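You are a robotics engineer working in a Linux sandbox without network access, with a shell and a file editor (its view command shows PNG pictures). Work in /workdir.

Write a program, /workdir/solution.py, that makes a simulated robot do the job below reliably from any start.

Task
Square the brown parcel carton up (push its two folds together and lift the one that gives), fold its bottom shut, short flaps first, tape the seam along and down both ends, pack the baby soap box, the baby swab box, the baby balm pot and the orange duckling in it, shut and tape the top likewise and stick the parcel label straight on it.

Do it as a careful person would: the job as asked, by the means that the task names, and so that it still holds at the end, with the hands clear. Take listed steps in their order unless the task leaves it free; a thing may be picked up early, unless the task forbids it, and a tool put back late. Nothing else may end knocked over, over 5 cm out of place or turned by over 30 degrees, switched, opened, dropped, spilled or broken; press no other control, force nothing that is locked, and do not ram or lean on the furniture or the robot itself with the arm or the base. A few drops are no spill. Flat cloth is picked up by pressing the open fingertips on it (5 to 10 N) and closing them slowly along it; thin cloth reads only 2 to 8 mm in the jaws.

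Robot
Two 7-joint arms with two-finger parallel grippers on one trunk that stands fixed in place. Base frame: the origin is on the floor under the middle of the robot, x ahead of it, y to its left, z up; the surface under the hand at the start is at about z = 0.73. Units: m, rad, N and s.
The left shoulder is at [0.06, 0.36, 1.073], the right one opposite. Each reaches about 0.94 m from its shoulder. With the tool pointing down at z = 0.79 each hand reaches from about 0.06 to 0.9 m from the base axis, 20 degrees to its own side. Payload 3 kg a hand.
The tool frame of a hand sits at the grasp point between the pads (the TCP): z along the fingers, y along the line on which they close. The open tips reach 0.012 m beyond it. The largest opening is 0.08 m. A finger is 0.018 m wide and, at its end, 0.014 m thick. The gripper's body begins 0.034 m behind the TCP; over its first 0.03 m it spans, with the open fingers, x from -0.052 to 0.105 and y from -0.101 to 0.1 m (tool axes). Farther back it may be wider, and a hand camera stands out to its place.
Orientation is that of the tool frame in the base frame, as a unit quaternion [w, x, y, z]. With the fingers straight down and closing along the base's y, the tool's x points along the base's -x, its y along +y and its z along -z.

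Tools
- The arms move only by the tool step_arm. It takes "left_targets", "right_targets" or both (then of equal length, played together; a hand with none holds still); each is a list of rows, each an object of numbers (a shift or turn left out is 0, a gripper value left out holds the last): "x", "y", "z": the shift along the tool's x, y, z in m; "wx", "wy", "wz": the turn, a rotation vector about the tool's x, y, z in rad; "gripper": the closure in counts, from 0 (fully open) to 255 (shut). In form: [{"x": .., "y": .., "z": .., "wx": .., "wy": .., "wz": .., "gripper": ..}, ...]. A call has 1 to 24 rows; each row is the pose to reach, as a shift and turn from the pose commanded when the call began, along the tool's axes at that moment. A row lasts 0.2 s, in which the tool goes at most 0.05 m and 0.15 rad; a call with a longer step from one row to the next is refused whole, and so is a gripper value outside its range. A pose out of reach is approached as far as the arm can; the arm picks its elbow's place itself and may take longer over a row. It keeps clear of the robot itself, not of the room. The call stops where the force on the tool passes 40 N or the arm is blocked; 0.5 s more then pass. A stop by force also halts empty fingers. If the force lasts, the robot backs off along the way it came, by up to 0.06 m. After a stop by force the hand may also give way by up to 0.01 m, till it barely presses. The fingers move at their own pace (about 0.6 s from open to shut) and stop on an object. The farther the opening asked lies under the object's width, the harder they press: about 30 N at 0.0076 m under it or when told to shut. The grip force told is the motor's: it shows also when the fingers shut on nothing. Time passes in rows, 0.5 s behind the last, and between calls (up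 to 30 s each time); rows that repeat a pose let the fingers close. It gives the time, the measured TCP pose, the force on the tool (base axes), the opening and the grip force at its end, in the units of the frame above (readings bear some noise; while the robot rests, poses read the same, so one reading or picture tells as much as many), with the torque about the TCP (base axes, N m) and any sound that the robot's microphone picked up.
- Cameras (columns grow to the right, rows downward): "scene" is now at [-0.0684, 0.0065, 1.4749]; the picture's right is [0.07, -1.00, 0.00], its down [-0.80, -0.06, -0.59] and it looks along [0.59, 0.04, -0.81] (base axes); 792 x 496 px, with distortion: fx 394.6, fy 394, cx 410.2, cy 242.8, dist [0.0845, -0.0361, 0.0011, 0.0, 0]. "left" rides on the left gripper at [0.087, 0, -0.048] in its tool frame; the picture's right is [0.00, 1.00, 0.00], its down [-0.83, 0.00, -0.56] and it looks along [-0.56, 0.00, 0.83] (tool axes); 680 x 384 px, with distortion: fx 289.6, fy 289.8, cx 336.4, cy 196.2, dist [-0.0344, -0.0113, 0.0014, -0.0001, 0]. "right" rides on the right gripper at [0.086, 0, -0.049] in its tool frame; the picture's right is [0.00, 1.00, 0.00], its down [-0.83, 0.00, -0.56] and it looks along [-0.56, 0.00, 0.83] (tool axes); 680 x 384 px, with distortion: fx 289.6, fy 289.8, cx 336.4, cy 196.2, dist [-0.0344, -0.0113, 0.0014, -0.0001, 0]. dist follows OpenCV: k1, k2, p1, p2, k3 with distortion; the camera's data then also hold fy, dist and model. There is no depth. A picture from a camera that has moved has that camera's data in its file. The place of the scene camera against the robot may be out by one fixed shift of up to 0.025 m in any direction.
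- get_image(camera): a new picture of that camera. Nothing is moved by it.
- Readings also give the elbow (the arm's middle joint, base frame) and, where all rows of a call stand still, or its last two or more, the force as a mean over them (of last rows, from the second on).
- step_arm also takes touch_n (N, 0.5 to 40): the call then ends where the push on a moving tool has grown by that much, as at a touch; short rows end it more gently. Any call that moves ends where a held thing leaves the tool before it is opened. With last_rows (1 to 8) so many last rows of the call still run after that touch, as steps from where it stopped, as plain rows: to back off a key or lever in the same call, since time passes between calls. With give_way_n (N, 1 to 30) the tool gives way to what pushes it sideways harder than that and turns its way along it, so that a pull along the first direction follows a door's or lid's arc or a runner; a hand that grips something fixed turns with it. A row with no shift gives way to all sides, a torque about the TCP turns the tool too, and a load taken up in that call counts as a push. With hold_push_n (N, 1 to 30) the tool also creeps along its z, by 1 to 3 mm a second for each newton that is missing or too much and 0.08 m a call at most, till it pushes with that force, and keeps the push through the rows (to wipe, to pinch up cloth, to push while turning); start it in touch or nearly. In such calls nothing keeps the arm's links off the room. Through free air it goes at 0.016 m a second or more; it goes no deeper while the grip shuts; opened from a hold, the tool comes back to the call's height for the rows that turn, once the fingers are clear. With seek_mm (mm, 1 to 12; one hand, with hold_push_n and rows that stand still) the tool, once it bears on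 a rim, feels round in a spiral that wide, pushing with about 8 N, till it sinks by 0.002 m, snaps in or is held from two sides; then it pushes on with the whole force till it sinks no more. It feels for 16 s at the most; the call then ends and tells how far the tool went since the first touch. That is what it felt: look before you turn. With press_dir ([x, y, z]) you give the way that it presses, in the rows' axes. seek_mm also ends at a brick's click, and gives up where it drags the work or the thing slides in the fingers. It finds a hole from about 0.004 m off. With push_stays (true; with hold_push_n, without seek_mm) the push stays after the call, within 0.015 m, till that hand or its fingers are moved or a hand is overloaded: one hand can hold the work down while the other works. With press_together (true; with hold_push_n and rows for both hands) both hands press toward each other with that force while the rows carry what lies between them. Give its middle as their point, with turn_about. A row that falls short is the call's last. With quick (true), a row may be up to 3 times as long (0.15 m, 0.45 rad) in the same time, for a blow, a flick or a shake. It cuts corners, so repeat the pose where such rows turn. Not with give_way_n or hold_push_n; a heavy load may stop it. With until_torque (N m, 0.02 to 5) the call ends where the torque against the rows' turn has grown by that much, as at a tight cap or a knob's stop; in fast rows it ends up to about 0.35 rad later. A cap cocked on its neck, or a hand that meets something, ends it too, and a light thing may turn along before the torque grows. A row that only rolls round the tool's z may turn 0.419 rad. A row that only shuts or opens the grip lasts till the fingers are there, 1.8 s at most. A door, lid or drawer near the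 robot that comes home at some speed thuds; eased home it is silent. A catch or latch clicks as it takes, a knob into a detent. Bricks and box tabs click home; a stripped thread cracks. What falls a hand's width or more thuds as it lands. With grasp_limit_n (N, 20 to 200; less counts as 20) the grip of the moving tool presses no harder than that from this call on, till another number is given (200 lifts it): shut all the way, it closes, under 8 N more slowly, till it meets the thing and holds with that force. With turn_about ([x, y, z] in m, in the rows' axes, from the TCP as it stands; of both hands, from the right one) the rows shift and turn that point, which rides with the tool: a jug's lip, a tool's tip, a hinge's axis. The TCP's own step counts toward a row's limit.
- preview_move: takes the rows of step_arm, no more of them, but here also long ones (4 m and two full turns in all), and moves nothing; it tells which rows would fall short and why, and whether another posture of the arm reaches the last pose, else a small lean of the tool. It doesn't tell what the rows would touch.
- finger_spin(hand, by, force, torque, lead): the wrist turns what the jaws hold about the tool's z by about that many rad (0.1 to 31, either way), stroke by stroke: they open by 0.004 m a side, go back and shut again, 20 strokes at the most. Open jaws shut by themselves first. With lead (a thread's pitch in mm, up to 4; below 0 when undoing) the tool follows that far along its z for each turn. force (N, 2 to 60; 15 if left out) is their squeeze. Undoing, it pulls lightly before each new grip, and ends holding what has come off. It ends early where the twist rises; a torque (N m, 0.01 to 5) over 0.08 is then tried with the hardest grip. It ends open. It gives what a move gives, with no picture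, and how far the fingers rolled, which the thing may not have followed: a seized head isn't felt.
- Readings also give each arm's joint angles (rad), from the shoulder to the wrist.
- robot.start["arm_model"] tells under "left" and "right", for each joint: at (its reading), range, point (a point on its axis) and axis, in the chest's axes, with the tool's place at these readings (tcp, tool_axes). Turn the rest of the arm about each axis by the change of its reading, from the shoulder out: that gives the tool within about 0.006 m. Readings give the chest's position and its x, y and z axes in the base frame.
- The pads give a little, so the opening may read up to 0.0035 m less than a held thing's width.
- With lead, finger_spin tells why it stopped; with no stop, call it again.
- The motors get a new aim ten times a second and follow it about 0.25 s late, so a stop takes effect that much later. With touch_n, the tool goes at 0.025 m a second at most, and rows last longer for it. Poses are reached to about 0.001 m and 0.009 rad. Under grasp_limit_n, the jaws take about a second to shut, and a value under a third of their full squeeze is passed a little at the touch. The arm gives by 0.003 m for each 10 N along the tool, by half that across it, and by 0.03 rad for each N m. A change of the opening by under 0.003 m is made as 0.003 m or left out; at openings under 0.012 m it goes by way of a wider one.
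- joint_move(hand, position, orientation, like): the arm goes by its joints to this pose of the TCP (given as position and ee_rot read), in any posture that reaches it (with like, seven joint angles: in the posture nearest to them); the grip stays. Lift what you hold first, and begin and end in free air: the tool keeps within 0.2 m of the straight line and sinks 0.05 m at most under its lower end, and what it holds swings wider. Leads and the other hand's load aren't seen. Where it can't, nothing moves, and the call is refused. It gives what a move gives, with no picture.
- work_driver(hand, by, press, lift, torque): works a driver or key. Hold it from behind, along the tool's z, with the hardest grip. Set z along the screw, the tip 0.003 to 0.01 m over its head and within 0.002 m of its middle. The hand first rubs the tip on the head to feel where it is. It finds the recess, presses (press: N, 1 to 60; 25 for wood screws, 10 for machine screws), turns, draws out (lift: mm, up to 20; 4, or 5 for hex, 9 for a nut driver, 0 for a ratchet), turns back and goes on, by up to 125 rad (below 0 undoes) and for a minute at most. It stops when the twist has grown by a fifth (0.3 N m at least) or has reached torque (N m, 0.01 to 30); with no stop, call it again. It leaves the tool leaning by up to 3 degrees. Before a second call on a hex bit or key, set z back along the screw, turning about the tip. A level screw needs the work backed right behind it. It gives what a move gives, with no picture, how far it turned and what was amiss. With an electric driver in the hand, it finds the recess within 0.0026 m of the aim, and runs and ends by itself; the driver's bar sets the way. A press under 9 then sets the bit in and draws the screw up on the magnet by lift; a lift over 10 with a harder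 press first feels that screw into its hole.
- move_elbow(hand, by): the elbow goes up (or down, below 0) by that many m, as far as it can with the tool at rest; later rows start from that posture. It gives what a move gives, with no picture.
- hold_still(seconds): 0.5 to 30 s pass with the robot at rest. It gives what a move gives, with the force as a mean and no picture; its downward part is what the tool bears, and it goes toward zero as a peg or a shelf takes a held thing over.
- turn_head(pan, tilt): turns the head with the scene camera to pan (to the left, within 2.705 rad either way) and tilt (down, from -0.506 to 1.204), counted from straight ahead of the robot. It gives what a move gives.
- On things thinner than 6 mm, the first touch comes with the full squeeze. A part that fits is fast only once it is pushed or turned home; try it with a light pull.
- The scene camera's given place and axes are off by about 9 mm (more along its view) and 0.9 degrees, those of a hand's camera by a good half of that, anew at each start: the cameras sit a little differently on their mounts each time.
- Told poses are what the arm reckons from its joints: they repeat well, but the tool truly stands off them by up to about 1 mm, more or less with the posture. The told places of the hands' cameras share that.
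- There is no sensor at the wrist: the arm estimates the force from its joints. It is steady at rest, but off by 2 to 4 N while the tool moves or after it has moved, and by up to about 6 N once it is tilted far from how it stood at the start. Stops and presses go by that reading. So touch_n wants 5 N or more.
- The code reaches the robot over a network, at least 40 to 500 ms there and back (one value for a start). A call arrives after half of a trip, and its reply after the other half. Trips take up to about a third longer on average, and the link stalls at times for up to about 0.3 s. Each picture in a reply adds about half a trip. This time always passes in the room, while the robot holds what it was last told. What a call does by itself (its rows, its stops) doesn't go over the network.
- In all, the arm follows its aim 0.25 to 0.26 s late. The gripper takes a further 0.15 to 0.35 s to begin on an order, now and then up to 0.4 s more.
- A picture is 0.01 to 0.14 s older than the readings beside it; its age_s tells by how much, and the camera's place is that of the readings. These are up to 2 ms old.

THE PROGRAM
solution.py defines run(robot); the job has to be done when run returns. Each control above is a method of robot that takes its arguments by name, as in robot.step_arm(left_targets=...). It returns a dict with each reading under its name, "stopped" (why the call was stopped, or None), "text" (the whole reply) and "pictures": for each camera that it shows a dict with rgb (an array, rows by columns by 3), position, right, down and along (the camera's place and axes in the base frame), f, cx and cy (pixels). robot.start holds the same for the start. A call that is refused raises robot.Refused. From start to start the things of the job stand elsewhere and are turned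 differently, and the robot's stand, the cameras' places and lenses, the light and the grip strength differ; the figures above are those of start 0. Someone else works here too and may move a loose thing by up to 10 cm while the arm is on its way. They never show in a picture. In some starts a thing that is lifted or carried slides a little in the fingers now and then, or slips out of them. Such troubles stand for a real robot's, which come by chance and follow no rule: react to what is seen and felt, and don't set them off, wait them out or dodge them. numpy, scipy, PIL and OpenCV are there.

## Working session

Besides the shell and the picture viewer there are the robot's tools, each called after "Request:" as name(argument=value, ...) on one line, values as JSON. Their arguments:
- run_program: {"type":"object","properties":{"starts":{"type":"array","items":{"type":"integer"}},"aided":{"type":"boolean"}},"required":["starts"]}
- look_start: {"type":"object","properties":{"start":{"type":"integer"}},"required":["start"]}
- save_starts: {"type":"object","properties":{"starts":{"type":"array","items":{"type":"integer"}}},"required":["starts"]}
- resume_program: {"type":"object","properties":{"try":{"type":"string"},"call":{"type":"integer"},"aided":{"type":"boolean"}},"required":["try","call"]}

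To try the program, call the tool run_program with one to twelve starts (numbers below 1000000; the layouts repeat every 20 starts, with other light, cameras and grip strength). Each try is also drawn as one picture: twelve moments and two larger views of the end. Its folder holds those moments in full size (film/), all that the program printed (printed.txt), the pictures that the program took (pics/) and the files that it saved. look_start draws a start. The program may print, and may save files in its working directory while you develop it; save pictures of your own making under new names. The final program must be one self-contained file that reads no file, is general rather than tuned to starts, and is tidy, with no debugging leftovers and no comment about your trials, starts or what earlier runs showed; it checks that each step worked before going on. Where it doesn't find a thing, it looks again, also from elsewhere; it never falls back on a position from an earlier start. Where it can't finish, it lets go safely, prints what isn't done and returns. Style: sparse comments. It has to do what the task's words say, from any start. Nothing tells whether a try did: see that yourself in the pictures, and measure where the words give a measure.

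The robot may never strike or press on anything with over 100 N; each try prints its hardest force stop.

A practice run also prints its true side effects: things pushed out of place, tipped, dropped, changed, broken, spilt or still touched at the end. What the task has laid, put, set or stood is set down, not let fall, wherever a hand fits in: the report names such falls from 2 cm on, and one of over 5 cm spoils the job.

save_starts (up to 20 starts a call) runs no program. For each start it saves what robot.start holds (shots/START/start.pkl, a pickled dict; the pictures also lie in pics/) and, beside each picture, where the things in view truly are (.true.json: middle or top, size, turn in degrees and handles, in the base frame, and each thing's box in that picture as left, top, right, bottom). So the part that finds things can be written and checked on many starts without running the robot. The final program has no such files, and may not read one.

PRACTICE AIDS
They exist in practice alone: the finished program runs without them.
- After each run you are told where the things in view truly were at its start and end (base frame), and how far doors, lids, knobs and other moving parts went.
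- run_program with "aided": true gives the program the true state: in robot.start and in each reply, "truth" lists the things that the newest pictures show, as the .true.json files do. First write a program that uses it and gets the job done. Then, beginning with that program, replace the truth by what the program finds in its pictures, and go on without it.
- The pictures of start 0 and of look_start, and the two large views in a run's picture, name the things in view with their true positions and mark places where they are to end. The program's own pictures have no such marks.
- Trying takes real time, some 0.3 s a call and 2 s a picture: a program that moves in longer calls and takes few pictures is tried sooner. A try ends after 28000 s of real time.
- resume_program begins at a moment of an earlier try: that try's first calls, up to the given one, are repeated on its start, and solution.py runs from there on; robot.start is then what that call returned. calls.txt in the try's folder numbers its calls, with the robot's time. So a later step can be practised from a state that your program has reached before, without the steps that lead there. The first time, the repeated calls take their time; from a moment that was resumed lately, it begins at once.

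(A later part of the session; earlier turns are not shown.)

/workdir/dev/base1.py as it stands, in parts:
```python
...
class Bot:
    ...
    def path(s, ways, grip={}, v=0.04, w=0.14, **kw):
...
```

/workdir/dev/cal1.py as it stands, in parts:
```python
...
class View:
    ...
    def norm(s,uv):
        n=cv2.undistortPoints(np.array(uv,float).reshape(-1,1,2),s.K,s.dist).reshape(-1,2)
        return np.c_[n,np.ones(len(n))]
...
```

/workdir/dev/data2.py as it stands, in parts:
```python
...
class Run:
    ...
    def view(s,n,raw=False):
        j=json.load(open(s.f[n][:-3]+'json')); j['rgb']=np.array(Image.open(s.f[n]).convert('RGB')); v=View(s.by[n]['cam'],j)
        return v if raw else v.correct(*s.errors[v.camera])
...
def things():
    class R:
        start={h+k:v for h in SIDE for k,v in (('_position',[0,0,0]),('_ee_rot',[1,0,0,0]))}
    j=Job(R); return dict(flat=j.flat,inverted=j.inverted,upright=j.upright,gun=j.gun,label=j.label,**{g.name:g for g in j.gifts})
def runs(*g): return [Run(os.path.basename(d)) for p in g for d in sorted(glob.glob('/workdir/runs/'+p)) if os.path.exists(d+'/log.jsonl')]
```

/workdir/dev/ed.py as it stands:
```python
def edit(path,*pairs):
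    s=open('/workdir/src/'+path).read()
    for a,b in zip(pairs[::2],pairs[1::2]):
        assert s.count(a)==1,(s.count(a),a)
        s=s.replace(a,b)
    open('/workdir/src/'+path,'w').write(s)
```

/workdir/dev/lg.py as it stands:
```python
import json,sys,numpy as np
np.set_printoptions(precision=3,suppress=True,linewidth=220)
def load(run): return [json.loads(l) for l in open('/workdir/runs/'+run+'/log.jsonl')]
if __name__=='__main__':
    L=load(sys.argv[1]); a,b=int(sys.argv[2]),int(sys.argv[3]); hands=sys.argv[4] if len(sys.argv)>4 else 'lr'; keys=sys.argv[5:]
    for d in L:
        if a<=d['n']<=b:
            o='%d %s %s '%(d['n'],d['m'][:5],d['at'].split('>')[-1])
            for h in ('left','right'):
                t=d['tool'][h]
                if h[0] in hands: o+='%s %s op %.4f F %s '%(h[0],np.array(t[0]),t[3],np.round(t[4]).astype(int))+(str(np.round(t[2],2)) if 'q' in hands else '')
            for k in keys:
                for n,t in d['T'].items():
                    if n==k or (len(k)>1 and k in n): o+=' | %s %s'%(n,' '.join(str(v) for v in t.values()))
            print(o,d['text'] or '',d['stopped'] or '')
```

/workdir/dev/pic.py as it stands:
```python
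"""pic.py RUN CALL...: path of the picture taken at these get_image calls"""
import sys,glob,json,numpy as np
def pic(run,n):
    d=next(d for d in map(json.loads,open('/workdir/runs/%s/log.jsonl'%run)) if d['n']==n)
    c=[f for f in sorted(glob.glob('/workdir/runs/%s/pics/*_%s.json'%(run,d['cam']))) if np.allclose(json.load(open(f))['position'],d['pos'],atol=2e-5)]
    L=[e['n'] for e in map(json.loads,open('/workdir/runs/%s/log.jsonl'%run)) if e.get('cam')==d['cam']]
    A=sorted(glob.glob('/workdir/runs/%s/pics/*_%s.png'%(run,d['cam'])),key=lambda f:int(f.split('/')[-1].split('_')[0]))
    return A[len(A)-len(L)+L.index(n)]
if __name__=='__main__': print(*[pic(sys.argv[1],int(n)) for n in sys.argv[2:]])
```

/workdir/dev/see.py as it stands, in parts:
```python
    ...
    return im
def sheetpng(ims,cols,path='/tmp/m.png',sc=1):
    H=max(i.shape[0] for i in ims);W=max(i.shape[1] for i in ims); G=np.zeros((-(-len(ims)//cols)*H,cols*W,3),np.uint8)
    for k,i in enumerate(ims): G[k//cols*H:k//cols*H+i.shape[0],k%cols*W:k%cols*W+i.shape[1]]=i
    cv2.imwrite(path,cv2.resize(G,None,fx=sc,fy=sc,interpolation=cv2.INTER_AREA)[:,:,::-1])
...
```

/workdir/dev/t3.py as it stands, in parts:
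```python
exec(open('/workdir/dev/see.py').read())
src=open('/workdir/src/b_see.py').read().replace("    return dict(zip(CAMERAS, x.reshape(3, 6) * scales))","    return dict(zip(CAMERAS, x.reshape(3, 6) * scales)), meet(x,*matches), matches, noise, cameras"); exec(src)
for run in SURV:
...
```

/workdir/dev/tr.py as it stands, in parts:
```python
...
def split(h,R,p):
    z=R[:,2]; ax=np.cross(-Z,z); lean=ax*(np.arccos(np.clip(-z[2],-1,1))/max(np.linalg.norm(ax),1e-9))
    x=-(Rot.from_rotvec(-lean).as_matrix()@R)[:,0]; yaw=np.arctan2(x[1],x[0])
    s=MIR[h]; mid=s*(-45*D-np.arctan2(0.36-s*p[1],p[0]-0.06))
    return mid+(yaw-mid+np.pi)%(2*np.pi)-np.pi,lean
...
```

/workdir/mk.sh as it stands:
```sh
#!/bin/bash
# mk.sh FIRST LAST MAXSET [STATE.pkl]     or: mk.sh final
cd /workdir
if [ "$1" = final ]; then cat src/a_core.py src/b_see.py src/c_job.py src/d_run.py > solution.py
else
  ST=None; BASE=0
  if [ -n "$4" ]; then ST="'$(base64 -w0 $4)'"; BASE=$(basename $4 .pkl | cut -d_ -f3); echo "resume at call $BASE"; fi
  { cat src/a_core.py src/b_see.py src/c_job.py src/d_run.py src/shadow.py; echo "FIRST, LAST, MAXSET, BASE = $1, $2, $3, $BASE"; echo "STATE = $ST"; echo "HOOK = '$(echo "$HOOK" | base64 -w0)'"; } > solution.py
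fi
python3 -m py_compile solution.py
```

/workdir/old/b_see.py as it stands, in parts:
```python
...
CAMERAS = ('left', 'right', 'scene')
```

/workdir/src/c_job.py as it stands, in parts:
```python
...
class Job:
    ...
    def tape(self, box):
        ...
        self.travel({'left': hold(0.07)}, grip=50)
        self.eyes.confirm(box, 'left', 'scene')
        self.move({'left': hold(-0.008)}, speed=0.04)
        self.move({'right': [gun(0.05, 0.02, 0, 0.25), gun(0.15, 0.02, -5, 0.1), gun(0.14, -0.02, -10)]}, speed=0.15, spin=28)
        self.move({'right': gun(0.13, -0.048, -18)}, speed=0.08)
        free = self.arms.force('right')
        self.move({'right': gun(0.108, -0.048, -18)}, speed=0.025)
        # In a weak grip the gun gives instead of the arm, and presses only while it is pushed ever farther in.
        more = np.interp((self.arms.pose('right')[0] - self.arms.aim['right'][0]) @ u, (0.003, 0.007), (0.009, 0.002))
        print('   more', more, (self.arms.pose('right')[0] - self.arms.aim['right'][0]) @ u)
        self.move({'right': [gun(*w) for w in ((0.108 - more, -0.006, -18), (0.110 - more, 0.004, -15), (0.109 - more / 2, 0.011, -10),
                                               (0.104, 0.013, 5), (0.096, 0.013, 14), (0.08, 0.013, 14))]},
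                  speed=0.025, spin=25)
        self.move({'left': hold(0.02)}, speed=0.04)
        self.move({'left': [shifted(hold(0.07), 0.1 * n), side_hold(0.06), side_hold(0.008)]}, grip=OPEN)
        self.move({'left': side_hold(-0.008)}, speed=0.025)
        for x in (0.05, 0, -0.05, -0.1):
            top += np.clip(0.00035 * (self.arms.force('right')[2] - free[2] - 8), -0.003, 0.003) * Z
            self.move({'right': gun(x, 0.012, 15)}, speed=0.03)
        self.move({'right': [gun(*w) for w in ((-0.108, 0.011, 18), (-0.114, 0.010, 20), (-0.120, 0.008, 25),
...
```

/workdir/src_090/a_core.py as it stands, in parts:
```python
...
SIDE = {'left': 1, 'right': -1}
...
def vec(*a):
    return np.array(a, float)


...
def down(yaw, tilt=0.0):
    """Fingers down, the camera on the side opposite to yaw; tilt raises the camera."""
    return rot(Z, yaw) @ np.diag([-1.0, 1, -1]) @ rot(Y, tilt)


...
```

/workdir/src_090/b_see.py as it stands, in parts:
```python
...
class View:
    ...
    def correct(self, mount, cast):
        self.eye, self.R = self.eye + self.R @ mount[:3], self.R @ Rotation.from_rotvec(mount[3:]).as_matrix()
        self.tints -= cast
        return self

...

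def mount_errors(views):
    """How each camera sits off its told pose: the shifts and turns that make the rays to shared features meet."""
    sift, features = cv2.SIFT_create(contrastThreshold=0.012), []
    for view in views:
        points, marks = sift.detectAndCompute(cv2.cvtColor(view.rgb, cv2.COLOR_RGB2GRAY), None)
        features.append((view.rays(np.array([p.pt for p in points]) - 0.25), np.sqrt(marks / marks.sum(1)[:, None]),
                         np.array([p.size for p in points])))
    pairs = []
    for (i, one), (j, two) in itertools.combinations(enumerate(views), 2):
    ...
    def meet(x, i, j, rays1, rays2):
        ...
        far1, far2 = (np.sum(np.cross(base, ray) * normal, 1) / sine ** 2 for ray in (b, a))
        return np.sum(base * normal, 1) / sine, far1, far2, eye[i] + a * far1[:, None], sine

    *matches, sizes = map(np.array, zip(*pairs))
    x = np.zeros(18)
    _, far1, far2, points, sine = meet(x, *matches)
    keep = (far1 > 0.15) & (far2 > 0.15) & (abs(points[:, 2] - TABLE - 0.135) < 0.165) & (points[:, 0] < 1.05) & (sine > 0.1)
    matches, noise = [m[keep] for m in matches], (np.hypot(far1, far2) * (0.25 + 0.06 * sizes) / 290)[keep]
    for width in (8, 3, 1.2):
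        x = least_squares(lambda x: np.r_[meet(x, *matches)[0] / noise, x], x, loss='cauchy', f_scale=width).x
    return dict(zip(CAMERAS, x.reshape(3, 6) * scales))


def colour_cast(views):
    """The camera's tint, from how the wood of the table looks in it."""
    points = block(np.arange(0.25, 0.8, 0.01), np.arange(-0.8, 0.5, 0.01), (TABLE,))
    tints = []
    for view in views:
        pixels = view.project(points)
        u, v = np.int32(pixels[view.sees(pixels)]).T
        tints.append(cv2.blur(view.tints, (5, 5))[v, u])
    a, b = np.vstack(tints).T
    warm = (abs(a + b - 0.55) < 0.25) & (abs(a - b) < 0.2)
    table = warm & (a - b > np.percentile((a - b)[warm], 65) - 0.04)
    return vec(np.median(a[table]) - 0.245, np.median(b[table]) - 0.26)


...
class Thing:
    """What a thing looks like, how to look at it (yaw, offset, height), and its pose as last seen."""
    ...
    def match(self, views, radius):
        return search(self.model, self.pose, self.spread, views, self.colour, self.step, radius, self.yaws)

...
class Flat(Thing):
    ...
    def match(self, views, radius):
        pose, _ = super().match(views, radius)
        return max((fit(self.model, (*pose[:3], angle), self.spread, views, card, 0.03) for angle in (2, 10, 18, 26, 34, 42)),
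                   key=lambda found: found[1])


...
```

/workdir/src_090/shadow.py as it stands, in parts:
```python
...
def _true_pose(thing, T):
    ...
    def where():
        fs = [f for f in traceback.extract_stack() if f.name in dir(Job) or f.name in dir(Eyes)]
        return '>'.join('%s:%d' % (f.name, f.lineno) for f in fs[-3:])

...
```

View /tmp/ez.png

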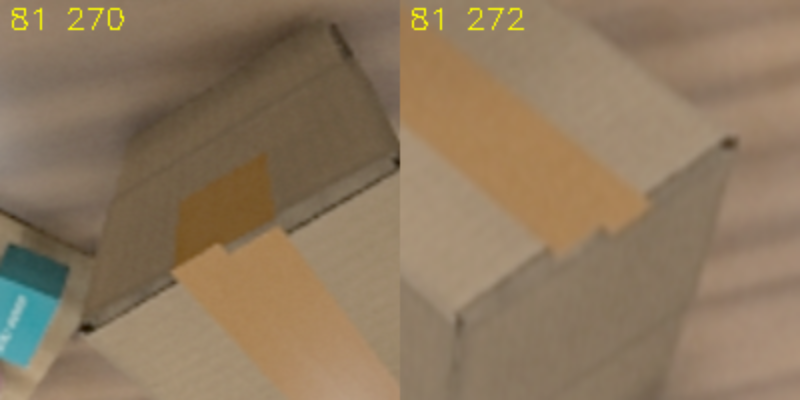

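```bash
cd /workdir; cat > dev/gj.py <<'E'
"""gj.py RUN A B: opening and the gun's true middle in the hand's frame"""
import sys,glob,json
exec(open('/workdir/src/a_core.py').read())
for e in map(json.loads,open('/workdir/runs/%s/log.jsonl'%sys.argv[1])):
    if int(sys.argv[2])<=e['n']<=int(sys.argv[3]):
        p,q,_,op,F=e['tool']['right']; R=Rotation.from_quat(q[1:]+q[:1]).as_matrix()@down(0,-18).T; t=e['T'].get('blue tape gun')
        print(e['n'],'%.1f'%(op*1e3),(R.T@(vec(*t['centre'])-p)*1e3).round().astype(int) if t else '-',np.round(F),'L',np.round(e['tool']['left'][4]),[ (k[2:],v['now']) for k,v in e['T'].items() if 'flap' in k and v['now']>30][:3])
E
python3 dev/gj.py 091_start81 233 240; python3 dev/gj.py 090_start81 233 240; ls runs/091_start81/film
```

```text
233 22.1 [40 17  0] [ 1. -0. -4.] L [-1.  0. 19.] [('right bottom flap', 90.0), ('front bottom flap', 90.3), ('back bottom flap', 84.6)]
234 22.7 [40 19  0] [ 6.  2. -5.] L [-1.  0. 19.] [('right bottom flap', 90.0), ('front bottom flap', 90.3), ('back bottom flap', 84.6)]
235 22.7 [42 19  0] [ 4.  2. -7.] L [-1.  0. 19.] [('right bottom flap', 90.0), ('front bottom flap', 90.3), ('back bottom flap', 84.6)]
236 23.5 [42 21  1] [6. 2. 0.] L [-1. -0. 18.] [('right bottom flap', 90.0), ('back bottom flap', 86.1), ('front bottom flap', 90.3)]
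237 22.1 [44 18  1] [ 1.  0. -4.] L [-0.  1.  0.] [('back bottom flap', 86.2), ('front bottom flap', 89.2), ('right bottom flap', 89.6)]
238 22.1 [44 18  1] [ 1.  0. -5.] L [-0.  1.  1.] [('left bottom flap', 89.7), ('front bottom flap', 89.2), ('back bottom flap', 86.2)]
239 22.1 [44 18  1] [ 2.  0. -5.] L [ 0. -1. 13.] [('left bottom flap', 89.7), ('front bottom flap', 89.2), ('back bottom flap', 86.2)]
240 22.1 [43 17  1] [ 4.  0. -5.] L [ 1. -1. 12.] [('left bottom flap', 89.7), ('front bottom flap', 89.2), ('back bottom flap', 86.2)]
233 22.1 [41 17 -1] [ 1. -0. -4.] L [-1.  0. 18.] [('right bottom flap', 90.0), ('front bottom flap', 90.3), ('back bottom flap', 84.6)]
234 22.9 [40 20  0] [ 6.  2. -4.] L [-1.  1. 19.] [('right bottom flap', 90.0), ('front bottom flap', 90.3), ('back bottom flap', 84.6)]
235 22.3 [41 19  0] [ 4.  2. -5.] L [-1.  1. 18.] [('right bottom flap', 90.0), ('back bottom flap', 84.8), ('front bottom flap', 90.3)]
236 22.1 [42 17  0] [3. 0. 0.] L [-0.  1. 17.] [('right bottom flap', 90.0), ('back bottom flap', 90.2), ('front bottom flap', 90.3)]
237 22.1 [42 17  0] [3. 0. 3.] L [ 0. -0. -1.] [('right bottom flap', 90.0), ('back bottom flap', 90.2), ('front bottom flap', 90.3)]
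238 22.1 [42 17  0] [1. 1. 2.] L [ 0. -0.  1.] [('front bottom flap', 90.3), ('left bottom flap', 90.0), ('right bottom flap', 90.0)]
239 22.1 [42 17  1] [1. 0. 2.] L [ 0. -0. 14.] [('front bottom flap', 90.3), ('left bottom flap', 90.0), ('right bottom flap', 90.0)]
240 22.1 [42 17  0] [3. 2. 5.] L [ 0. -0. 14.] [('front bottom flap', 90.3), ('left bottom flap', 90.0), ('right bottom flap', 90.0)]
00_0s.png
01_30s.png
02_73s.png
03_95s.png
04_121s.png
05_153s.png
06_222s.png
07_280s.png
08_348s.png
09_432s.png
10_563s.png
11_608s.png
```

```bash
cd /workdir; python3 - <<'E'
import sys; sys.path.insert(0,'dev')
from ed import edit
edit('c_job.py', """((0.108 - more, -0.006, -18), (0.110 - more, 0.004, -15), (0.109 - more / 2, 0.011, -10),
                                               (0.104, 0.013, 5), (0.096, 0.013, 14), (0.08, 0.013, 14))]},""",
"""((0.108 - more, -0.008, -18), (0.111, 0.003, -15), (0.110, 0.013, -10),
                                               (0.106, 0.019, 2), (0.098, 0.015, 12), (0.08, 0.013, 14))]},""",
"(0.003, 0.007), (0.009, 0.002))", "(0.002, 0.007), (0.008, 0.001))")
E
./mk.sh 4 4 2 runs/090_start81/state_4_207.pkl
```

```text
resume at call 207
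```

Request:
resume_program(try="090_start81", call=207, aided=true)

```text
start 81: the program ran to its end; ended at 593 s after 60 calls; force stops 0; side effects: none; picture: runs/092_start81/film.png
truly, at the start (base frame, m): brown parcel carton middle [0.42, -0.332, 0.732], turned -24.0 degrees; baby soap box middle [0.4, 0.111, 0.754], turned -51.0 degrees; brown parcel carton inside top [0.4, -0.378, 0.808], turned -24.0 degrees; baby swab box middle [0.413, -0.027, 0.759], turned -41.0 degrees; baby balm pot middle [0.337, 0.049, 0.758], turned -135.0 degrees; orange duckling middle [0.475, 0.035, 0.761], turned 155.0 degrees; parcel label middle [0.617, 0.084, 0.805], turned -96.0 degrees; brown parcel carton back bottom flap middle [0.52, -0.479, 0.741], turned to 0.0 degrees (shut 90.0, open 0.0); brown parcel carton front bottom flap middle [0.382, -0.418, 0.732], turned to 0.0 degrees (shut 90.0, open 0.0); blue tape gun middle [0.422, -0.579, 0.759], turned -1.0 degrees; brown parcel carton left bottom flap middle [0.357, -0.402, 0.738], turned to 0.0 degrees (shut 90.0, open 0.0); gift board middle [0.408, 0.042, 0.734], turned -135.0 degrees; brown parcel carton back wall middle [0.558, -0.393, 0.741], turned to 178.0 degrees (shut 90.0, open 0.0); brown parcel carton left wall middle [0.393, -0.32, 0.738], turned to 2.0 degrees (shut 90.0, open 0.0); label feeder middle [0.642, 0.081, 0.767], turned -96.0 degrees; brown parcel carton back top flap middle [0.595, -0.307, 0.741], turned to 0.0 degrees (shut 90.0, open 0.0)
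truly, at the end (base frame, m): brown parcel carton middle [0.463, -0.156, 0.861], turned -158.0 degrees; baby soap box middle [0.4, 0.111, 0.754], turned -51.0 degrees; brown parcel carton inside top [0.492, -0.227, 0.911], turned -158.0 degrees; baby swab box middle [0.413, -0.027, 0.759], turned -41.0 degrees; baby balm pot middle [0.337, 0.049, 0.758], turned -135.0 degrees; orange duckling middle [0.475, 0.035, 0.761], turned 155.0 degrees; parcel label middle [0.617, 0.084, 0.805], turned -96.0 degrees; blue tape gun middle [0.512, -0.696, 0.759], turned 0.0 degrees; brown parcel carton back bottom flap middle [0.506, -0.263, 0.917], turned to 90.2 degrees (shut 90.0, open 0.0); brown parcel carton right bottom flap middle [0.428, -0.253, 0.913], turned to 89.9 degrees (shut 90.0, open 0.0); brown parcel carton back wall middle [0.521, -0.298, 0.861], turned to 90.3 degrees (shut 90.0, open 0.0); brown parcel carton right wall middle [0.393, -0.267, 0.861], turned to 89.7 degrees (shut 90.0, open 0.0)
truly, parts that move: brown parcel carton back bottom flap turns from 90 (shut) to 0 (open) degrees: 0 at the start, 0 to 90.2 on the way, 90.2 at the end; brown parcel carton front bottom flap turns from 90 (shut) to 0 (open) degrees: 0 at the start, 0 to 90.3 on the way, 90.3 at the end; brown parcel carton left bottom flap turns from 90 (shut) to 0 (open) degrees: 0 at the start, 0 to 90 on the way, 89.9 at the end; brown parcel carton back wall turns from 90 (shut) to 0 (open) degrees: 178 at the start, 90.2 to 178 on the way, 90.3 at the end; brown parcel carton left wall turns from 90 (shut) to 0 (open) degrees: 2 at the start, 2 to 89.8 on the way, 89.7 at the end; brown parcel carton back top flap turns from 90 (shut) to 0 (open) degrees: 0 at the start,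 0 to 1.2 on the way, 1.1 at the end; brown parcel carton right bottom flap turns from 90 (shut) to 0 (open) degrees: 86.7 at the start, 86.7 to 90 on the way, 89.9 at the end; brown parcel carton right wall turns from 90 (shut) to 0 (open) degrees: 89.6 at the start, 89.6 to 89.8 on the way, 89.7 at the end
   more 0.008 0.0012059672293245785
   ends [np.float64(1.0), np.float64(1.0)]
done 4 call 267 t=592
```

```bash
cd /workdir; python3 dev/ez.py '092_*'; python3 -c "
import cv2; cv2.imwrite('/tmp/ez.png',cv2.resize(cv2.imread('/tmp/ez.png'),None,fx=2,fy=2))"; python3 dev/tp.py 30 '092_*' | tr '|' '\n'; python3 dev/gj.py 092_start81 233 240
```

```text
start81 
 232 r 139.7 -5.2 -19.4 F 0 0 c 0.0 
 233 r 130.1 -3.5 -47.8 F -1 1 c 0.0 
 234 r 112.0 -3.7 -49.0 F 5 2 c 0.3 
 235 r 109.8 -3.9 16.8 F 3 1 c -0.7 
 236 r 80.4 -5.0 15.0 F 1 7 c -0.3 
 237 r 80.4 -4.8 15.0 F 1 8 c -0.4 
 238 r 80.3 -4.9 15.0 F 1 7 c -0.4 
 239 r 79.4 -4.5 15.0 F 1 7 c 0.1 
 240 r 52.6 -1.6 14.9 F 2 14 c -0.2 
 241 r 0.4 0.1 15.1 F 2 7 c -0.2 
 242 r -48.6 0.6 15.0 F 2 11 c -0.2 
 243 r -99.2 3.3 14.9 F 3 8 c -0.2 
 244 r -127.8 3.3 3.7 F 1 -0 c -0.2 
 245 r -131.9 2.8 -17.1 F 0 1 c -0.2 
 246 r -120.5 3.2 -54.4 F -2 2 c -0.2 
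 247 r -154.7 3.4 -34.4 F -0 -2 c -0.2
233 22.1 [40 17  1] [ 0.  1. -4.] L [-1.  1. 18.] [('right bottom flap', 90.0), ('back bottom flap', 84.5), ('front bottom flap', 90.3)]
234 22.9 [40 19  0] [ 6.  3. -3.] L [-0.  1. 18.] [('right bottom flap', 90.0), ('back bottom flap', 84.5), ('front bottom flap', 90.3)]
235 22.1 [42 17  1] [ 4.  2. -4.] L [ 0.  1. 18.] [('right bottom flap', 90.0), ('back bottom flap', 85.2), ('front bottom flap', 90.3)]
236 22.1 [42 17  1] [2. 1. 2.] L [ 0.  0. 17.] [('right bottom flap', 90.0), ('back bottom flap', 90.2), ('front bottom flap', 90.3)]
237 22.1 [42 17  1] [2. 1. 3.] L [ 2.  0. -1.] [('right bottom flap', 90.0), ('front bottom flap', 90.3), ('back bottom flap', 90.2)]
238 22.1 [42 17  1] [2. 1. 3.] L [ 1. -0.  0.] [('front bottom flap', 90.3), ('left bottom flap', 90.0), ('right bottom flap', 90.0)]
239 22.1 [42 17  1] [2. 0. 2.] L [-2.  0. 15.] [('front bottom flap', 90.3), ('left bottom flap', 90.0), ('right bottom flap', 90.0)]
240 22.1 [43 17  1] [3. 2. 9.] L [-1. -0. 14.] [('front bottom flap', 90.3), ('left bottom flap', 90.0), ('right bottom flap', 90.0)]
```

View /tmp/ez.png

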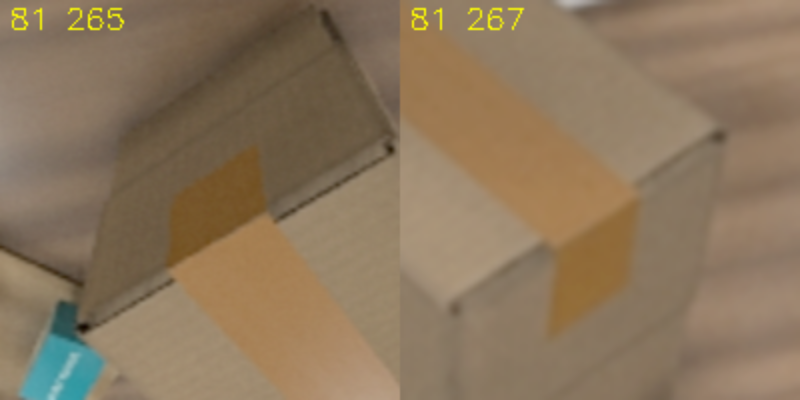

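```bash
cd /workdir; python3 dev/lg.py 090_start88 460 465 lq flap | cut -c1-420; python3 dev/lg.py 090_start89 455 466 lq | grep release | cut -c1-200; python3 dev/sl.py '090_*' | cut -c1-400; grep -B3 -A4 ' at ' runs/090_start94/full.txt | cut -c1-150
```

```text
460 get_i snap:708 l [ 0.486 -0.242  0.97 ] op 0.0381 F [ 2 -1  1] [ 1.01  0.57  0.    1.6  -0.52  0.77 -1.85] | c front top flap [0.558, -0.243, 0.871] -43.0 | c back top flap [0.352, -0.237, 0.871] -43.2 | c right top flap [0.449, -0.373, 0.867] -43.9 | c left top flap [0.462, -0.107, 0.867] -43.4 | c front bottom flap [0.494, -0.239, 0.732] 90.0 | c left bottom flap [0.461, -0.171, 0.736] 89.7  
461 get_i snap:708 l [ 0.486 -0.242  0.97 ] op 0.0381 F [ 2 -1  1] [ 1.01  0.57  0.    1.6  -0.52  0.77 -1.85] | c front top flap [0.558, -0.243, 0.871] -43.0 | c back top flap [0.352, -0.237, 0.871] -43.2 | c right top flap [0.449, -0.373, 0.867] -43.9 | c left top flap [0.462, -0.107, 0.867] -43.4 | c front bottom flap [0.494, -0.239, 0.732] 90.0 | c left bottom flap [0.461, -0.171, 0.736] 89.7 | c right bottom fla
462 step_ pack:1355 l [ 0.495 -0.243  0.834] op 0.0381 F [2 0 1] [ 1.01  0.81 -0.04  1.56 -0.6   0.59 -1.73] | c front top flap [0.558, -0.243, 0.871] -43.0 | c front bottom flap [0.494, -0.239, 0.732] 90.0 | c left bottom flap [0.461, -0.171, 0.736] 89.7 | c right bottom flap [0.45, -0.308, 0.736] 89.7 | c right top flap [0.449, -0.373, 0.867] -43.9 | c left top flap [0.462, -0.107, 0.867] -43.4 | c back top flap [0
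463 step_ release:1402 l [ 0.494 -0.243  0.8  ] op 0.0381 F [2 1 2] [ 1.03  0.87 -0.07  1.54 -0.6   0.54 -1.72] | c front bottom flap [0.497, -0.241, 0.732] 90.0 | c front top flap [0.561, -0.246, 0.871] -43.0 | c left bottom flap [0.465, -0.173, 0.736] 89.7 | c right bottom flap [0.452, -0.31, 0.736] 89.7 | c left top flap [0.467, -0.109, 0.867] -43.4 | c right top flap [0.45, -0.374, 0.867] -43.8 ['the left forearm
464 step_ release:1403 l [ 0.494 -0.243  0.8  ] op 0.0504 F [2 1 2] [ 1.03  0.87 -0.07  1.54 -0.6   0.54 -1.71] | c front bottom flap [0.497, -0.241, 0.732] 90.0 | c front top flap [0.561, -0.246, 0.871] -43.0 | c left bottom flap [0.465, -0.173, 0.736] 89.7 | c right bottom flap [0.452, -0.31, 0.736] 89.7 | c left top flap [0.467, -0.109, 0.867] -43.4 | c right top flap [0.45, -0.374, 0.867] -43.8  
465 step_ release:1405 l [ 0.495 -0.243  0.839] op 0.0504 F [1 0 1] [ 1.02  0.8  -0.05  1.57 -0.59  0.59 -1.74] | c front top flap [0.561, -0.246, 0.871] -43.0 | c front bottom flap [0.497, -0.241, 0.732] 90.0 | c left bottom flap [0.465, -0.173, 0.736] 89.7 | c right bottom flap [0.452, -0.31, 0.736] 89.7 | c left top flap [0.467, -0.109, 0.867] -43.4 | c right top flap [0.45, -0.374, 0.867] -43.8  
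090_start81; soap slid [13, -1, -31] @437 release:1402; balm slid [-16, 0, 35] @470 release:1405
090_start88; soap slid [13, 1, -31] @432 release:1402; balm moved [-30, 4, 0] @407 take:1382; balm moved [-30, 3, 0] @408 snap:708; balm slid [-17, 0, 35] @465 release:1405
090_start89; soap slid [14, -1, -30] @438 release:1402; swab moved [1, 0, -23] @383 release:1402; balm slid [-17, 1, 35] @471 release:1405
090_start93; soap slid [13, 0, -30] @453 release:1402; balm slid [-16, 0, 34] @486 release:1405
090_start94; soap slid [13, 0, -31] @461 release:1402; swab slid [-10, 0, 13] @425 pack:1353; swab slid [5, -1, 1] @431 release:1402; swab moved [-31, -47, 0] @568 snap:708; balm slid [-16, 0, 35] @494 release:1405
090_start95; soap slid [14, 0, -30] @435 release:1402; balm slid [-16, 0, 35] @468 release:1405
090_start96; soap moved [-10, -33, -2] @504 take:1382; swab moved [-9, -33, -1] @504 take:1382; balm slid [-16, 0, 35] @580 release:1405
090_start98; soap slid [14, 0, -31] @471 release:1402; balm slid [-16, 0, 35] @504 release:1405
== 2 square the carton up call 96 t=161
  106 find carton 0.333 -0.159 -0 22 err 0 0 -0 -0 share 0.83
  111 confirm carton 0.333 -0.159 -0 22 err 0 0 -0 -0
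    at 111 step:1602 square:955 square_up:1027 confirm2:1576 confirm:758
== 2 square the carton up call 114 t=196
  121 find carton 0.333 -0.159 -0 23 err 0 0 -0 1 share 0.84
  126 confirm carton 0.333 -0.159 -0 23 err 0 0 -0 1
== 2 square the carton up call 143 t=259
--
  211 find carton 0.465 -0.173 30 88 84 87 45 58 err 1 -1 -0 -2 -3 -0 0 6 share 0.74
  214 find gun 0.654 -0.660 0 err -0 0 0 share 0.99
  219 confirm gun 0.654 -0.660 0 err -0 0 0
    at 219 step:1602 seal:1258 take_gun:930 confirm2:1576 confirm:758
== 4 tape the bottom call 222 t=412
  227 find carton 0.465 -0.172 30 87 85 84 45 56 err 1 -0 -0 -2 -2 -4 0 4 share 0.75
  230 find gun 0.654 -0.660 0 err -0 0 0 share 0.99
  235 confirm gun 0.654 -0.660 0 err -0 0 0
--
== 6 open the top call 330 t=658
  338 find carton 0.482 -0.161 -0 94 -2 1 -40 -48 err -0 -1 -0 2 -1 -0 2 -3 tilt 89 share 0.82
  342 confirm carton 0.482 -0.161 -0 94 -2 1 -40 -48 err -0 -1 -0 2 -1 -0 2 -3 tilt 89
    at 342 step:1602 open_up:1140 lead:1180 confirm2:1576 confirm:758
== 6 open the top call 345 t=685
  350 find carton 0.482 -0.161 -0 94 -2 1 -41 -48 err -0 -1 -0 2 -1 -0 2 -3 tilt 89 share 0.81
  354 confirm carton 0.482 -0.161 -0 94 -2 1 -41 -48 err -0 -1 -0 2 -1 -0 2 -3 tilt 89
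== 6 open the top call 360 t=715
--
  568 find carton 0.469 -0.169 210 93 84 84 62 57 err 1 0 -0 0 -5 -4 9 12 tilt 91 share 0.76
  571 find gun 0.654 -0.660 0 err 0 -0 0 share 0.98
  576 confirm gun 0.654 -0.660 0 err 0 -0 0
    at 576 step:1602 seal:1258 take_gun:930 confirm2:1576 confirm:758
== 12 tape the top call 579 t=1131
  584 find carton 0.469 -0.169 210 92 84 85 65 46 err 1 0 -0 -1 -5 -4 13 1 tilt 91 share 0.76
  587 find gun 0.654 -0.660 0 err -0 0 0 share 0.99
  592 confirm gun 0.654 -0.660 0 err -0 0 0
```

```bash
cd /workdir; cat dev/data2.py; cat > dev/sc.py <<'E'
"""sc.py RUNGLOB: error of the corrected scene camera, by fitting the gun and the flat carton in its first picture"""
exec(open('/workdir/dev/data2.py').read())
E
python3 - <<'E'
import pickle,glob,numpy as np
np.set_printoptions(precision=1,suppress=True,linewidth=200)
for d in sorted(glob.glob('/workdir/runs/090_*')):
    s=pickle.load(open(glob.glob(d+'/state_2_*')[0],'rb')); print(d[-7:],s['errors']['scene'][0]*1e3,s['errors']['scene'][1]*100)
E
```

```text
import json,glob,pickle,os,sys,numpy as np
from PIL import Image
for f in ('a_core','b_see','c_job'): exec(compile(open('/workdir/src/%s.py'%f).read(),f,'exec'))
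_s=open('/workdir/src/shadow.py').read(); exec(_s[_s.index('def _box_pose'):_s.index('def run(robot)')])
np.set_printoptions(precision=3,suppress=True,linewidth=200)
class Run:
    def __init__(s,name):
        s.d='/workdir/runs/'+name; s.name=name; s.L=[json.loads(l) for l in open(s.d+'/log.jsonl')]
        st=sorted(glob.glob(s.d+'/state_*.pkl'),key=lambda f:int(f[:-4].split('_')[-1]))[-1]; s.state=pickle.load(open(st,'rb')); s.errors=s.state['errors']; s.f={}
        for c in CAMERAS:
            N=[e['n'] for e in s.L if e.get('cam')==c]; A=sorted(glob.glob(s.d+'/pics/*_%s.png'%c),key=lambda f:int(f.split('/')[-1].split('_')[0]))
            s.f.update(zip(N,A[len(A)-len(N):]))
        s.by={e['n']:e for e in s.L}
    def view(s,n,raw=False):
        j=json.load(open(s.f[n][:-3]+'json')); j['rgb']=np.array(Image.open(s.f[n]).convert('RGB')); v=View(s.by[n]['cam'],j)
        return v if raw else v.correct(*s.errors[v.camera])
    def finds(s,fn='find'):
        """(key, guess, calls, truth) of each find or confirm"""
        cur=None; T={}
        for e in s.L:
            T=dict(T,**e['T'])
            inside=(fn+':') in e['at'] and (fn!='find' or 'look' in e['at'])
            if e['m']=='get_image' and inside:
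                if cur and cur[0:2]==tuple(e['tag']) and e['n']-cur[2][-1]<=5: cur[2].append(e['n']); cur[3].update(e['T'])
                else:
                    if cur: yield cur
                    cur=(*e['tag'],[e['n']],dict(e['T']))
        if cur: yield cur
def things():
    class R:
        start={h+k:v for h in SIDE for k,v in (('_position',[0,0,0]),('_ee_rot',[1,0,0,0]))}
    j=Job(R); return dict(flat=j.flat,inverted=j.inverted,upright=j.upright,gun=j.gun,label=j.label,**{g.name:g for g in j.gifts})
def runs(*g): return [Run(os.path.basename(d)) for p in g for d in sorted(glob.glob('/workdir/runs/'+p)) if os.path.exists(d+'/log.jsonl')]
start81 [ 6.1 -8.1 -0.4 19.4 -2.9 -7.3] [1.3 1.5]
start88 [  8.   -8.8 -14.7 -23.9   7.3  -5.9] [11.9 11.5]
start89 [  4.7 -17.9 -20.6  -5.5   8.3  12.9] [4.  7.3]
start93 [ -4.1 -22.4  -4.7  -3.1   7.1  -3.6] [6.4 8.7]
start94 [-86.1  43.   83.6  78.7 114.1  15.2] [5.2 2.8]
start95 [  2.5  -3.2   3.9  10.3 -11.6  -5.1] [5.5 7.6]
start96 [ -3.7  -0.8 -17.3  -2.5  -8.8   7.3] [3.3 5.9]
start98 [ -7.3  -0.4   4.4  -2.5 -17.1   3.5] [3.7 0.8]
```

```bash
cd /workdir; python3 - <<'E'
import sys; sys.path.insert(0,'dev')
from ed import edit
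edit('b_see.py', """    for width in (8, 3, 1.2):
        x = least_squares(lambda x: np.r_[meet(x, *matches)[0] / noise, x], x, loss='cauchy', f_scale=width).x
""", """    for width in np.geomspace(8, 1.2, 15):
        doubt = noise * np.hypot(1, meet(x, *matches)[0] / noise / width)
        x = least_squares(lambda x: np.r_[meet(x, *matches)[0] / doubt, x], x).x
""")
E
cat > dev/mt.py <<'E'
"""mt.py RUNGLOBS: mount errors anew against the stored ones"""
exec(open('/workdir/dev/data2.py').read())
from multiprocessing import Pool
import time
np.set_printoptions(precision=0,suppress=True)
def one(name):
    r=Run(name); N=[e['n'] for e in r.L if e['m']=='get_image' and 'survey' in e['at']]
    if len(N)!=13: return ''
    t=time.process_time(); m=mount_errors([r.view(n,raw=True) for n in N]); t=time.process_time()-t
    return '%s dL %.1f dR %.1f scene old %s new %s t %.0f'%(name,*[abs(m[c]-r.errors[c][0]).max()*1e3 for c in SIDE],r.errors['scene'][0]*1e3,m['scene']*1e3,t)
with Pool(4) as p:
    for o in p.map(one,[r.name for r in runs(*sys.argv[1:])]): print(o)
E
OMP_NUM_THREADS=1 python3 dev/mt.py '090_*' '087_*' '079_*'
```

```text
090_start81 dL 0.1 dR 0.0 scene old [ 6. -8. -0. 19. -3. -7.] new [ 6. -8. -0. 20. -3. -7.] t 3
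090_start88 dL 0.1 dR 0.0 scene old [  8.  -9. -15. -24.   7.  -6.] new [  8.  -8. -15. -23.   7.  -6.] t 3
090_start89 dL 0.0 dR 0.0 scene old [  5. -18. -21.  -5.   8.  13.] new [  5. -17. -20.  -5.   8.  13.] t 4
090_start93 dL 0.0 dR 0.0 scene old [ -4. -22.  -5.  -3.   7.  -4.] new [ -4. -22.  -5.  -3.   7.  -4.] t 3
090_start94 dL 0.1 dR 0.2 scene old [-86.  43.  84.  79. 114.  15.] new [-78.  44.  75.  75. 105.   5.] t 4
090_start95 dL 0.1 dR 0.0 scene old [  2.  -3.   4.  10. -12.  -5.] new [  2.  -3.   4.  10. -11.  -5.] t 3
090_start96 dL 0.0 dR 0.1 scene old [ -4.  -1. -17.  -2.  -9.   7.] new [ -4.  -1. -17.  -2.  -9.   7.] t 3
090_start98 dL 0.0 dR 0.0 scene old [ -7.  -0.   4.  -3. -17.   3.] new [ -7.  -1.   4.  -3. -17.   3.] t 4
087_start61 dL 0.1 dR 0.1 scene old [ -2. -16.  -8.   2.  -1.  -4.] new [ -3. -16.  -8.   3.  -0.  -4.] t 2
087_start63 dL 0.1 dR 0.0 scene old [  3. -19.   0.  -0.  11. -24.] new [  3. -19.   1.   0.  11. -24.] t 3
087_start64 dL 0.3 dR 0.1 scene old [ -0. -17. -12. -17.  11.  18.] new [ -0. -16. -12. -17.  11.  19.] t 3
087_start66 dL 0.0 dR 0.0 scene old [ -6. -11.  -7.  -8.   7.   2.] new [ -5. -11.  -7.  -8.   7.   2.] t 2
087_start67 dL 0.1 dR 0.0 scene old [  4. -11. -10.  -7.   3.   9.] new [  4. -12. -10.  -7.   3.   9.] t 3
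087_start68 dL 0.0 dR 0.1 scene old [ -8.  -7. -11.   7. -10.  11.] new [ -8.  -8. -11.   6. -10.  11.] t 2
087_start70 dL 0.1 dR 0.1 scene old [ -1. -13.  -4.   5.   8.  -1.] new [ -1. -12.  -3.   6.   8.  -1.] t 3
087_start71 dL 0.1 dR 0.1 scene old [ -4.  -9.  -7.  -8.   8. -12.] new [ -4.  -9.  -7.  -8.   8. -12.] t 3
079_start41 dL 0.1 dR 0.3 scene old [  5.   3. -21.   9.   3.   0.] new [  5.   3. -20.   9.   3.   0.] t 3
079_start42 dL 0.1 dR 0.2 scene old [  2. -12. -11.  -3.  20.  13.] new [  3. -12. -11.  -3.  19.  13.] t 3
079_start45 dL 0.0 dR 0.1 scene old [18.  3. -7.  9.  4.  3.] new [17.  4. -6.  9.  4.  3.] t 3
079_start49 dL 0.0 dR 0.2 scene old [ -2.  -1. -29.  -8.  11.   1.] new [ -3.  -1. -28.  -7.  11.   1.] t 3
079_start53 dL 0.1 dR 0.0 scene old [-13. -14.   1.  -0.   0.  -8.] new [-13. -13.   1.   0.  -0.  -8.] t 3
079_start55 dL 0.1 dR 0.1 scene old [ -4.  -5. -14. -12.  -6.  -2.] new [ -3.  -5. -14. -12.  -6.  -2.] t 2
079_start57 dL 0.0 dR 0.0 scene old [  8.  -9. -16.  -3.  21.   6.] new [  8.  -8. -15.  -2.  20.   6.] t 3
079_start58 dL 0.0 dR 0.0 scene old [  1. -16. -13.  -6.  10. -13.] new [  1. -16. -13.  -5.  10. -13.] t 3
```

```bash
cd /workdir; cat > /tmp/m2.py <<'E'
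exec(open('/workdir/dev/data2.py').read())
src=open('/workdir/src/b_see.py').read(); a=src.index('def mount_errors'); b=src.index('def colour_cast')
exec(src[a:b].replace("    return dict(zip(CAMERAS, x.reshape(3, 6) * scales))","    return x,matches,noise,meet"))
ims=[]
for name in sys.argv[1:]:
    r=Run(name); N=[e['n'] for e in r.L if e['m']=='get_image' and 'survey' in e['at']]; V=[r.view(n,raw=True) for n in N]
    x,m,noise,meet=mount_errors(V); s=m[0]==0; res=meet(x,*m)[0]/noise; x0=x.copy(); x0[12:]=0; res0=meet(x0,*m)[0]/noise
    print(name,len(s),s.sum(),'inl',(abs(res[s])<2).sum(),'hand inl',(abs(res[~s])<2).sum(),V[0].eye); print(np.percentile(abs(res[s]),(25,50,75)),np.percentile(abs(res0[s]),(25,50,75)))
    im=V[0].rgb[...,::-1].copy(); px=m[2][s]@V[0].K.T; px=px[:,:2]/px[:,2:]
    for p,e in zip(px,res[s]): cv2.circle(im,tuple(np.int32(p)),4,(0,255,0) if abs(e)<2 else (0,0,255),1)
    ims.append(im)
cv2.imwrite('/tmp/m.png',np.hstack(ims))
E
python3 /tmp/m2.py 090_start94 090_start95
```

```text
090_start94 3327 105 inl 67 hand inl 2500 [-0.068  0.031  1.48 ]
[0.363 1.315 2.624] [ 4.977  9.205 14.36 ]
090_start95 3821 416 inl 351 hand inl 2720 [-0.067 -0.017  1.477]
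[0.215 0.473 1.153] [1.893 4.27  6.092]
```

View /tmp/m.png

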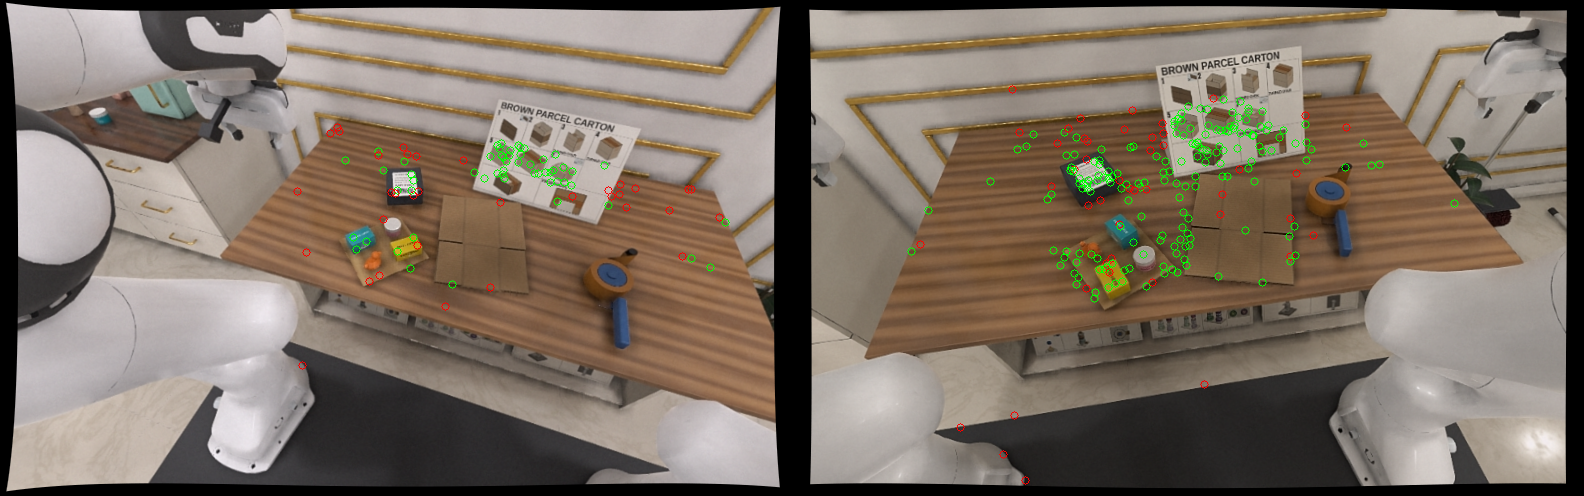

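```bash
cd /workdir; cat > /tmp/m3.py <<'E'
exec(open('/workdir/dev/data2.py').read())
from multiprocessing import Pool
src=open('/workdir/src/b_see.py').read(); a=src.index('def mount_errors'); b=src.index('def colour_cast')
def one(name):
    r=Run(name); N=[e['n'] for e in r.L if e['m']=='get_image' and 'survey' in e['at']]; V=[r.view(n,raw=True) for n in N]; T={}
    for e in r.L[:N[-1]]: T.update(e['T'])
    o=name[4:]
    for k in (1,3,6):
        g=dict(globals()); exec(src[a:b].replace("    for width in","    noise = noise * np.where(matches[0] == 0, %f, 1)\n    for width in"%k),g); m=g['mount_errors'](V)
        v=r.view(N[0],raw=True).correct(m['scene'],r.errors['scene'][1]); th=things(); o+=' | k%d %3d:'%(k,abs(m['scene']).max()*1e3)
        for key in ('flat','gun','baby soap box'):
            t=th[key]; p=_true_pose(t,T); t.pose=p.copy(); q,s=Thing.match(t,[v],0.04); o+=' %2d'%(np.linalg.norm((q-p)[:2])*1e3)
    return o
with Pool(4) as p:
    for o in p.map(one,[r.name for r in runs(*sys.argv[1:])]): print(o)
E
OMP_NUM_THREADS=1 python3 /tmp/m3.py '090_*' '087_*'; python3 - <<'E'
import pickle,glob
print([tuple(pickle.load(open(f,'rb'))['head pan, tilt']) for f in sorted(glob.glob('/workdir/shots/*/start.pkl'))][:20])
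E
```

```text
start81 | k1  19:  1  7  1 | k3  26:  5 12  5 | k6  23:  9 15  9
start88 | k1  23:  0  2  2 | k3  20:  1  2  3 | k6  14:  3  7  3
start89 | k1  20:  2  8  0 | k3  16:  2 10  0 | k6  12:  5 12  1
start93 | k1  22:  2  4  2 | k3  19:  2  3  2 | k6  14:  1  5  1
start94 | k1 105: 18 47  8 | k3  28:  9 17  3 | k6  21: 10 17  4
start95 | k1  11:  3  2  2 | k3  11:  4  2  2 | k6  11:  1  3  2
start96 | k1  17:  2  6  2 | k3  15:  2  6  2 | k6  13:  3  7  2
start98 | k1  17:  1  3  0 | k3  18:  2  4  1 | k6  17:  2  2  1
start61 | k1  16:  4  4  4 | k3  11:  5  4  5 | k6  10:  5  6  4
start63 | k1  24:  3  0  3 | k3  23:  4  1  4 | k6  22:  3  3  3
start64 | k1  18:  1  2  3 | k3  18:  1  2  3 | k6  16:  3  4  2
start66 | k1  10:  3  2  4 | k3   8:  2  2  4 | k6   5:  1  3  4
start67 | k1  11:  2  3  1 | k3   9:  4  4  2 | k6   8:  4  9  1
start68 | k1  11:  1  2  3 | k3   9:  2  2  3 | k6  10:  2  3  3
start70 | k1  12:  1  3  1 | k3  11:  3  6  1 | k6  13:  3  8  0
start71 | k1  12:  3  8  2 | k3  10:  3  9  2 | k6   9:  3 10  2
[(0.068, 0.937), (-0.199, 0.934), (-0.173, 0.853), (-0.049, 0.918), (0.131, 0.88), (-0.098, 0.944), (0.248, 0.836), (-0.099, 0.846), (0.093, 0.885), (0.143, 0.85), (0.002, 0.923), (0.122, 0.869), (-0.113, 0.838), (0.035, 0.951), (-0.026, 0.867), (0.161, 0.955), (0.321, 0.881), (-0.103, 0.913), (-0.141, 0.892), (-0.009, 0.956)]
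```

```bash
cd /workdir; cat > dev/gs.py <<'E'
"""gs.py RUNGLOBS: jumps of the gun in the hand"""
import sys,glob,json
exec(open('/workdir/src/a_core.py').read())
for d in [d for p in sys.argv[1:] for d in sorted(glob.glob('/workdir/runs/'+p))]:
    o=[]; last=None
    for e in map(json.loads,open(d+'/log.jsonl')):
        p,q,_,op,F=e['tool']['right']; R=Rotation.from_quat(q[1:]+q[:1]).as_matrix()@down(0,-18).T; t=e['T'].get('blue tape gun')
        if abs(op-0.0225)>0.002: last=None; continue
        if not t: continue
        r=R.T@(vec(*t['centre'])-p)*1e3
        if np.linalg.norm(r)>90: continue
        if last is not None and np.linalg.norm(r-last)>3.8: o.append('%d %s %s'%(e['n'],e['at'].split('>')[-1],(r-last).round().astype(int)))
        last=r
    if o: print(d[-11:],*o,sep='; ')
E
python3 dev/gs.py '090_*' '087_*' '079_*' '089_*' '08[0-6]_*' | cut -c1-300; python3 dev/sl.py '087_*' '079_*' | sed 's/; [a-z]* slid \[[^]]*\] @[0-9]* release:[0-9]*//g' | cut -c1-250; grep -l 'left the tool' runs/0[789]*/printed.txt
```

```text
087_start61
087_start63; swab moved [-11, -3, 0] @405 snap:675; swab moved [-14, -5, 0] @406 take:1354
087_start64
087_start66
087_start67
087_start68
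087_start70
087_start71; swab moved [-46, -24, 0] @528 snap:675
079_start41
079_start42; swab slid [-4, 0, -2] @387 pack:1270; swab slid [-2, 0, -4] @388 pack:1270
079_start45
079_start49; soap moved [16, -19, 0] @367 snap:649
079_start53
079_start55
079_start57; swab moved [-17, -50, 0] @529 snap:649; balm moved [21, 0, 0] @403 snap:649; balm moved [31, 0, 0] @404 pack:1250
079_start58
runs/077_start0/printed.txt
runs/079_start45/printed.txt
runs/087_start63/printed.txt
runs/089_start45/printed.txt
runs/090_start95/printed.txt
runs/090_start96/printed.txt
runs/090_start98/printed.txtTraceback (most recent call last):
  File "/workdir/dev/gs.py", line 6, in <module>
    for e in map(json.loads,open(d+'/log.jsonl')):
                            ~~~~^^^^^^^^^^^^^^^^
FileNotFoundError: [Errno 2] No such file or directory: '/workdir/runs/082_start11/log.jsonl'
```

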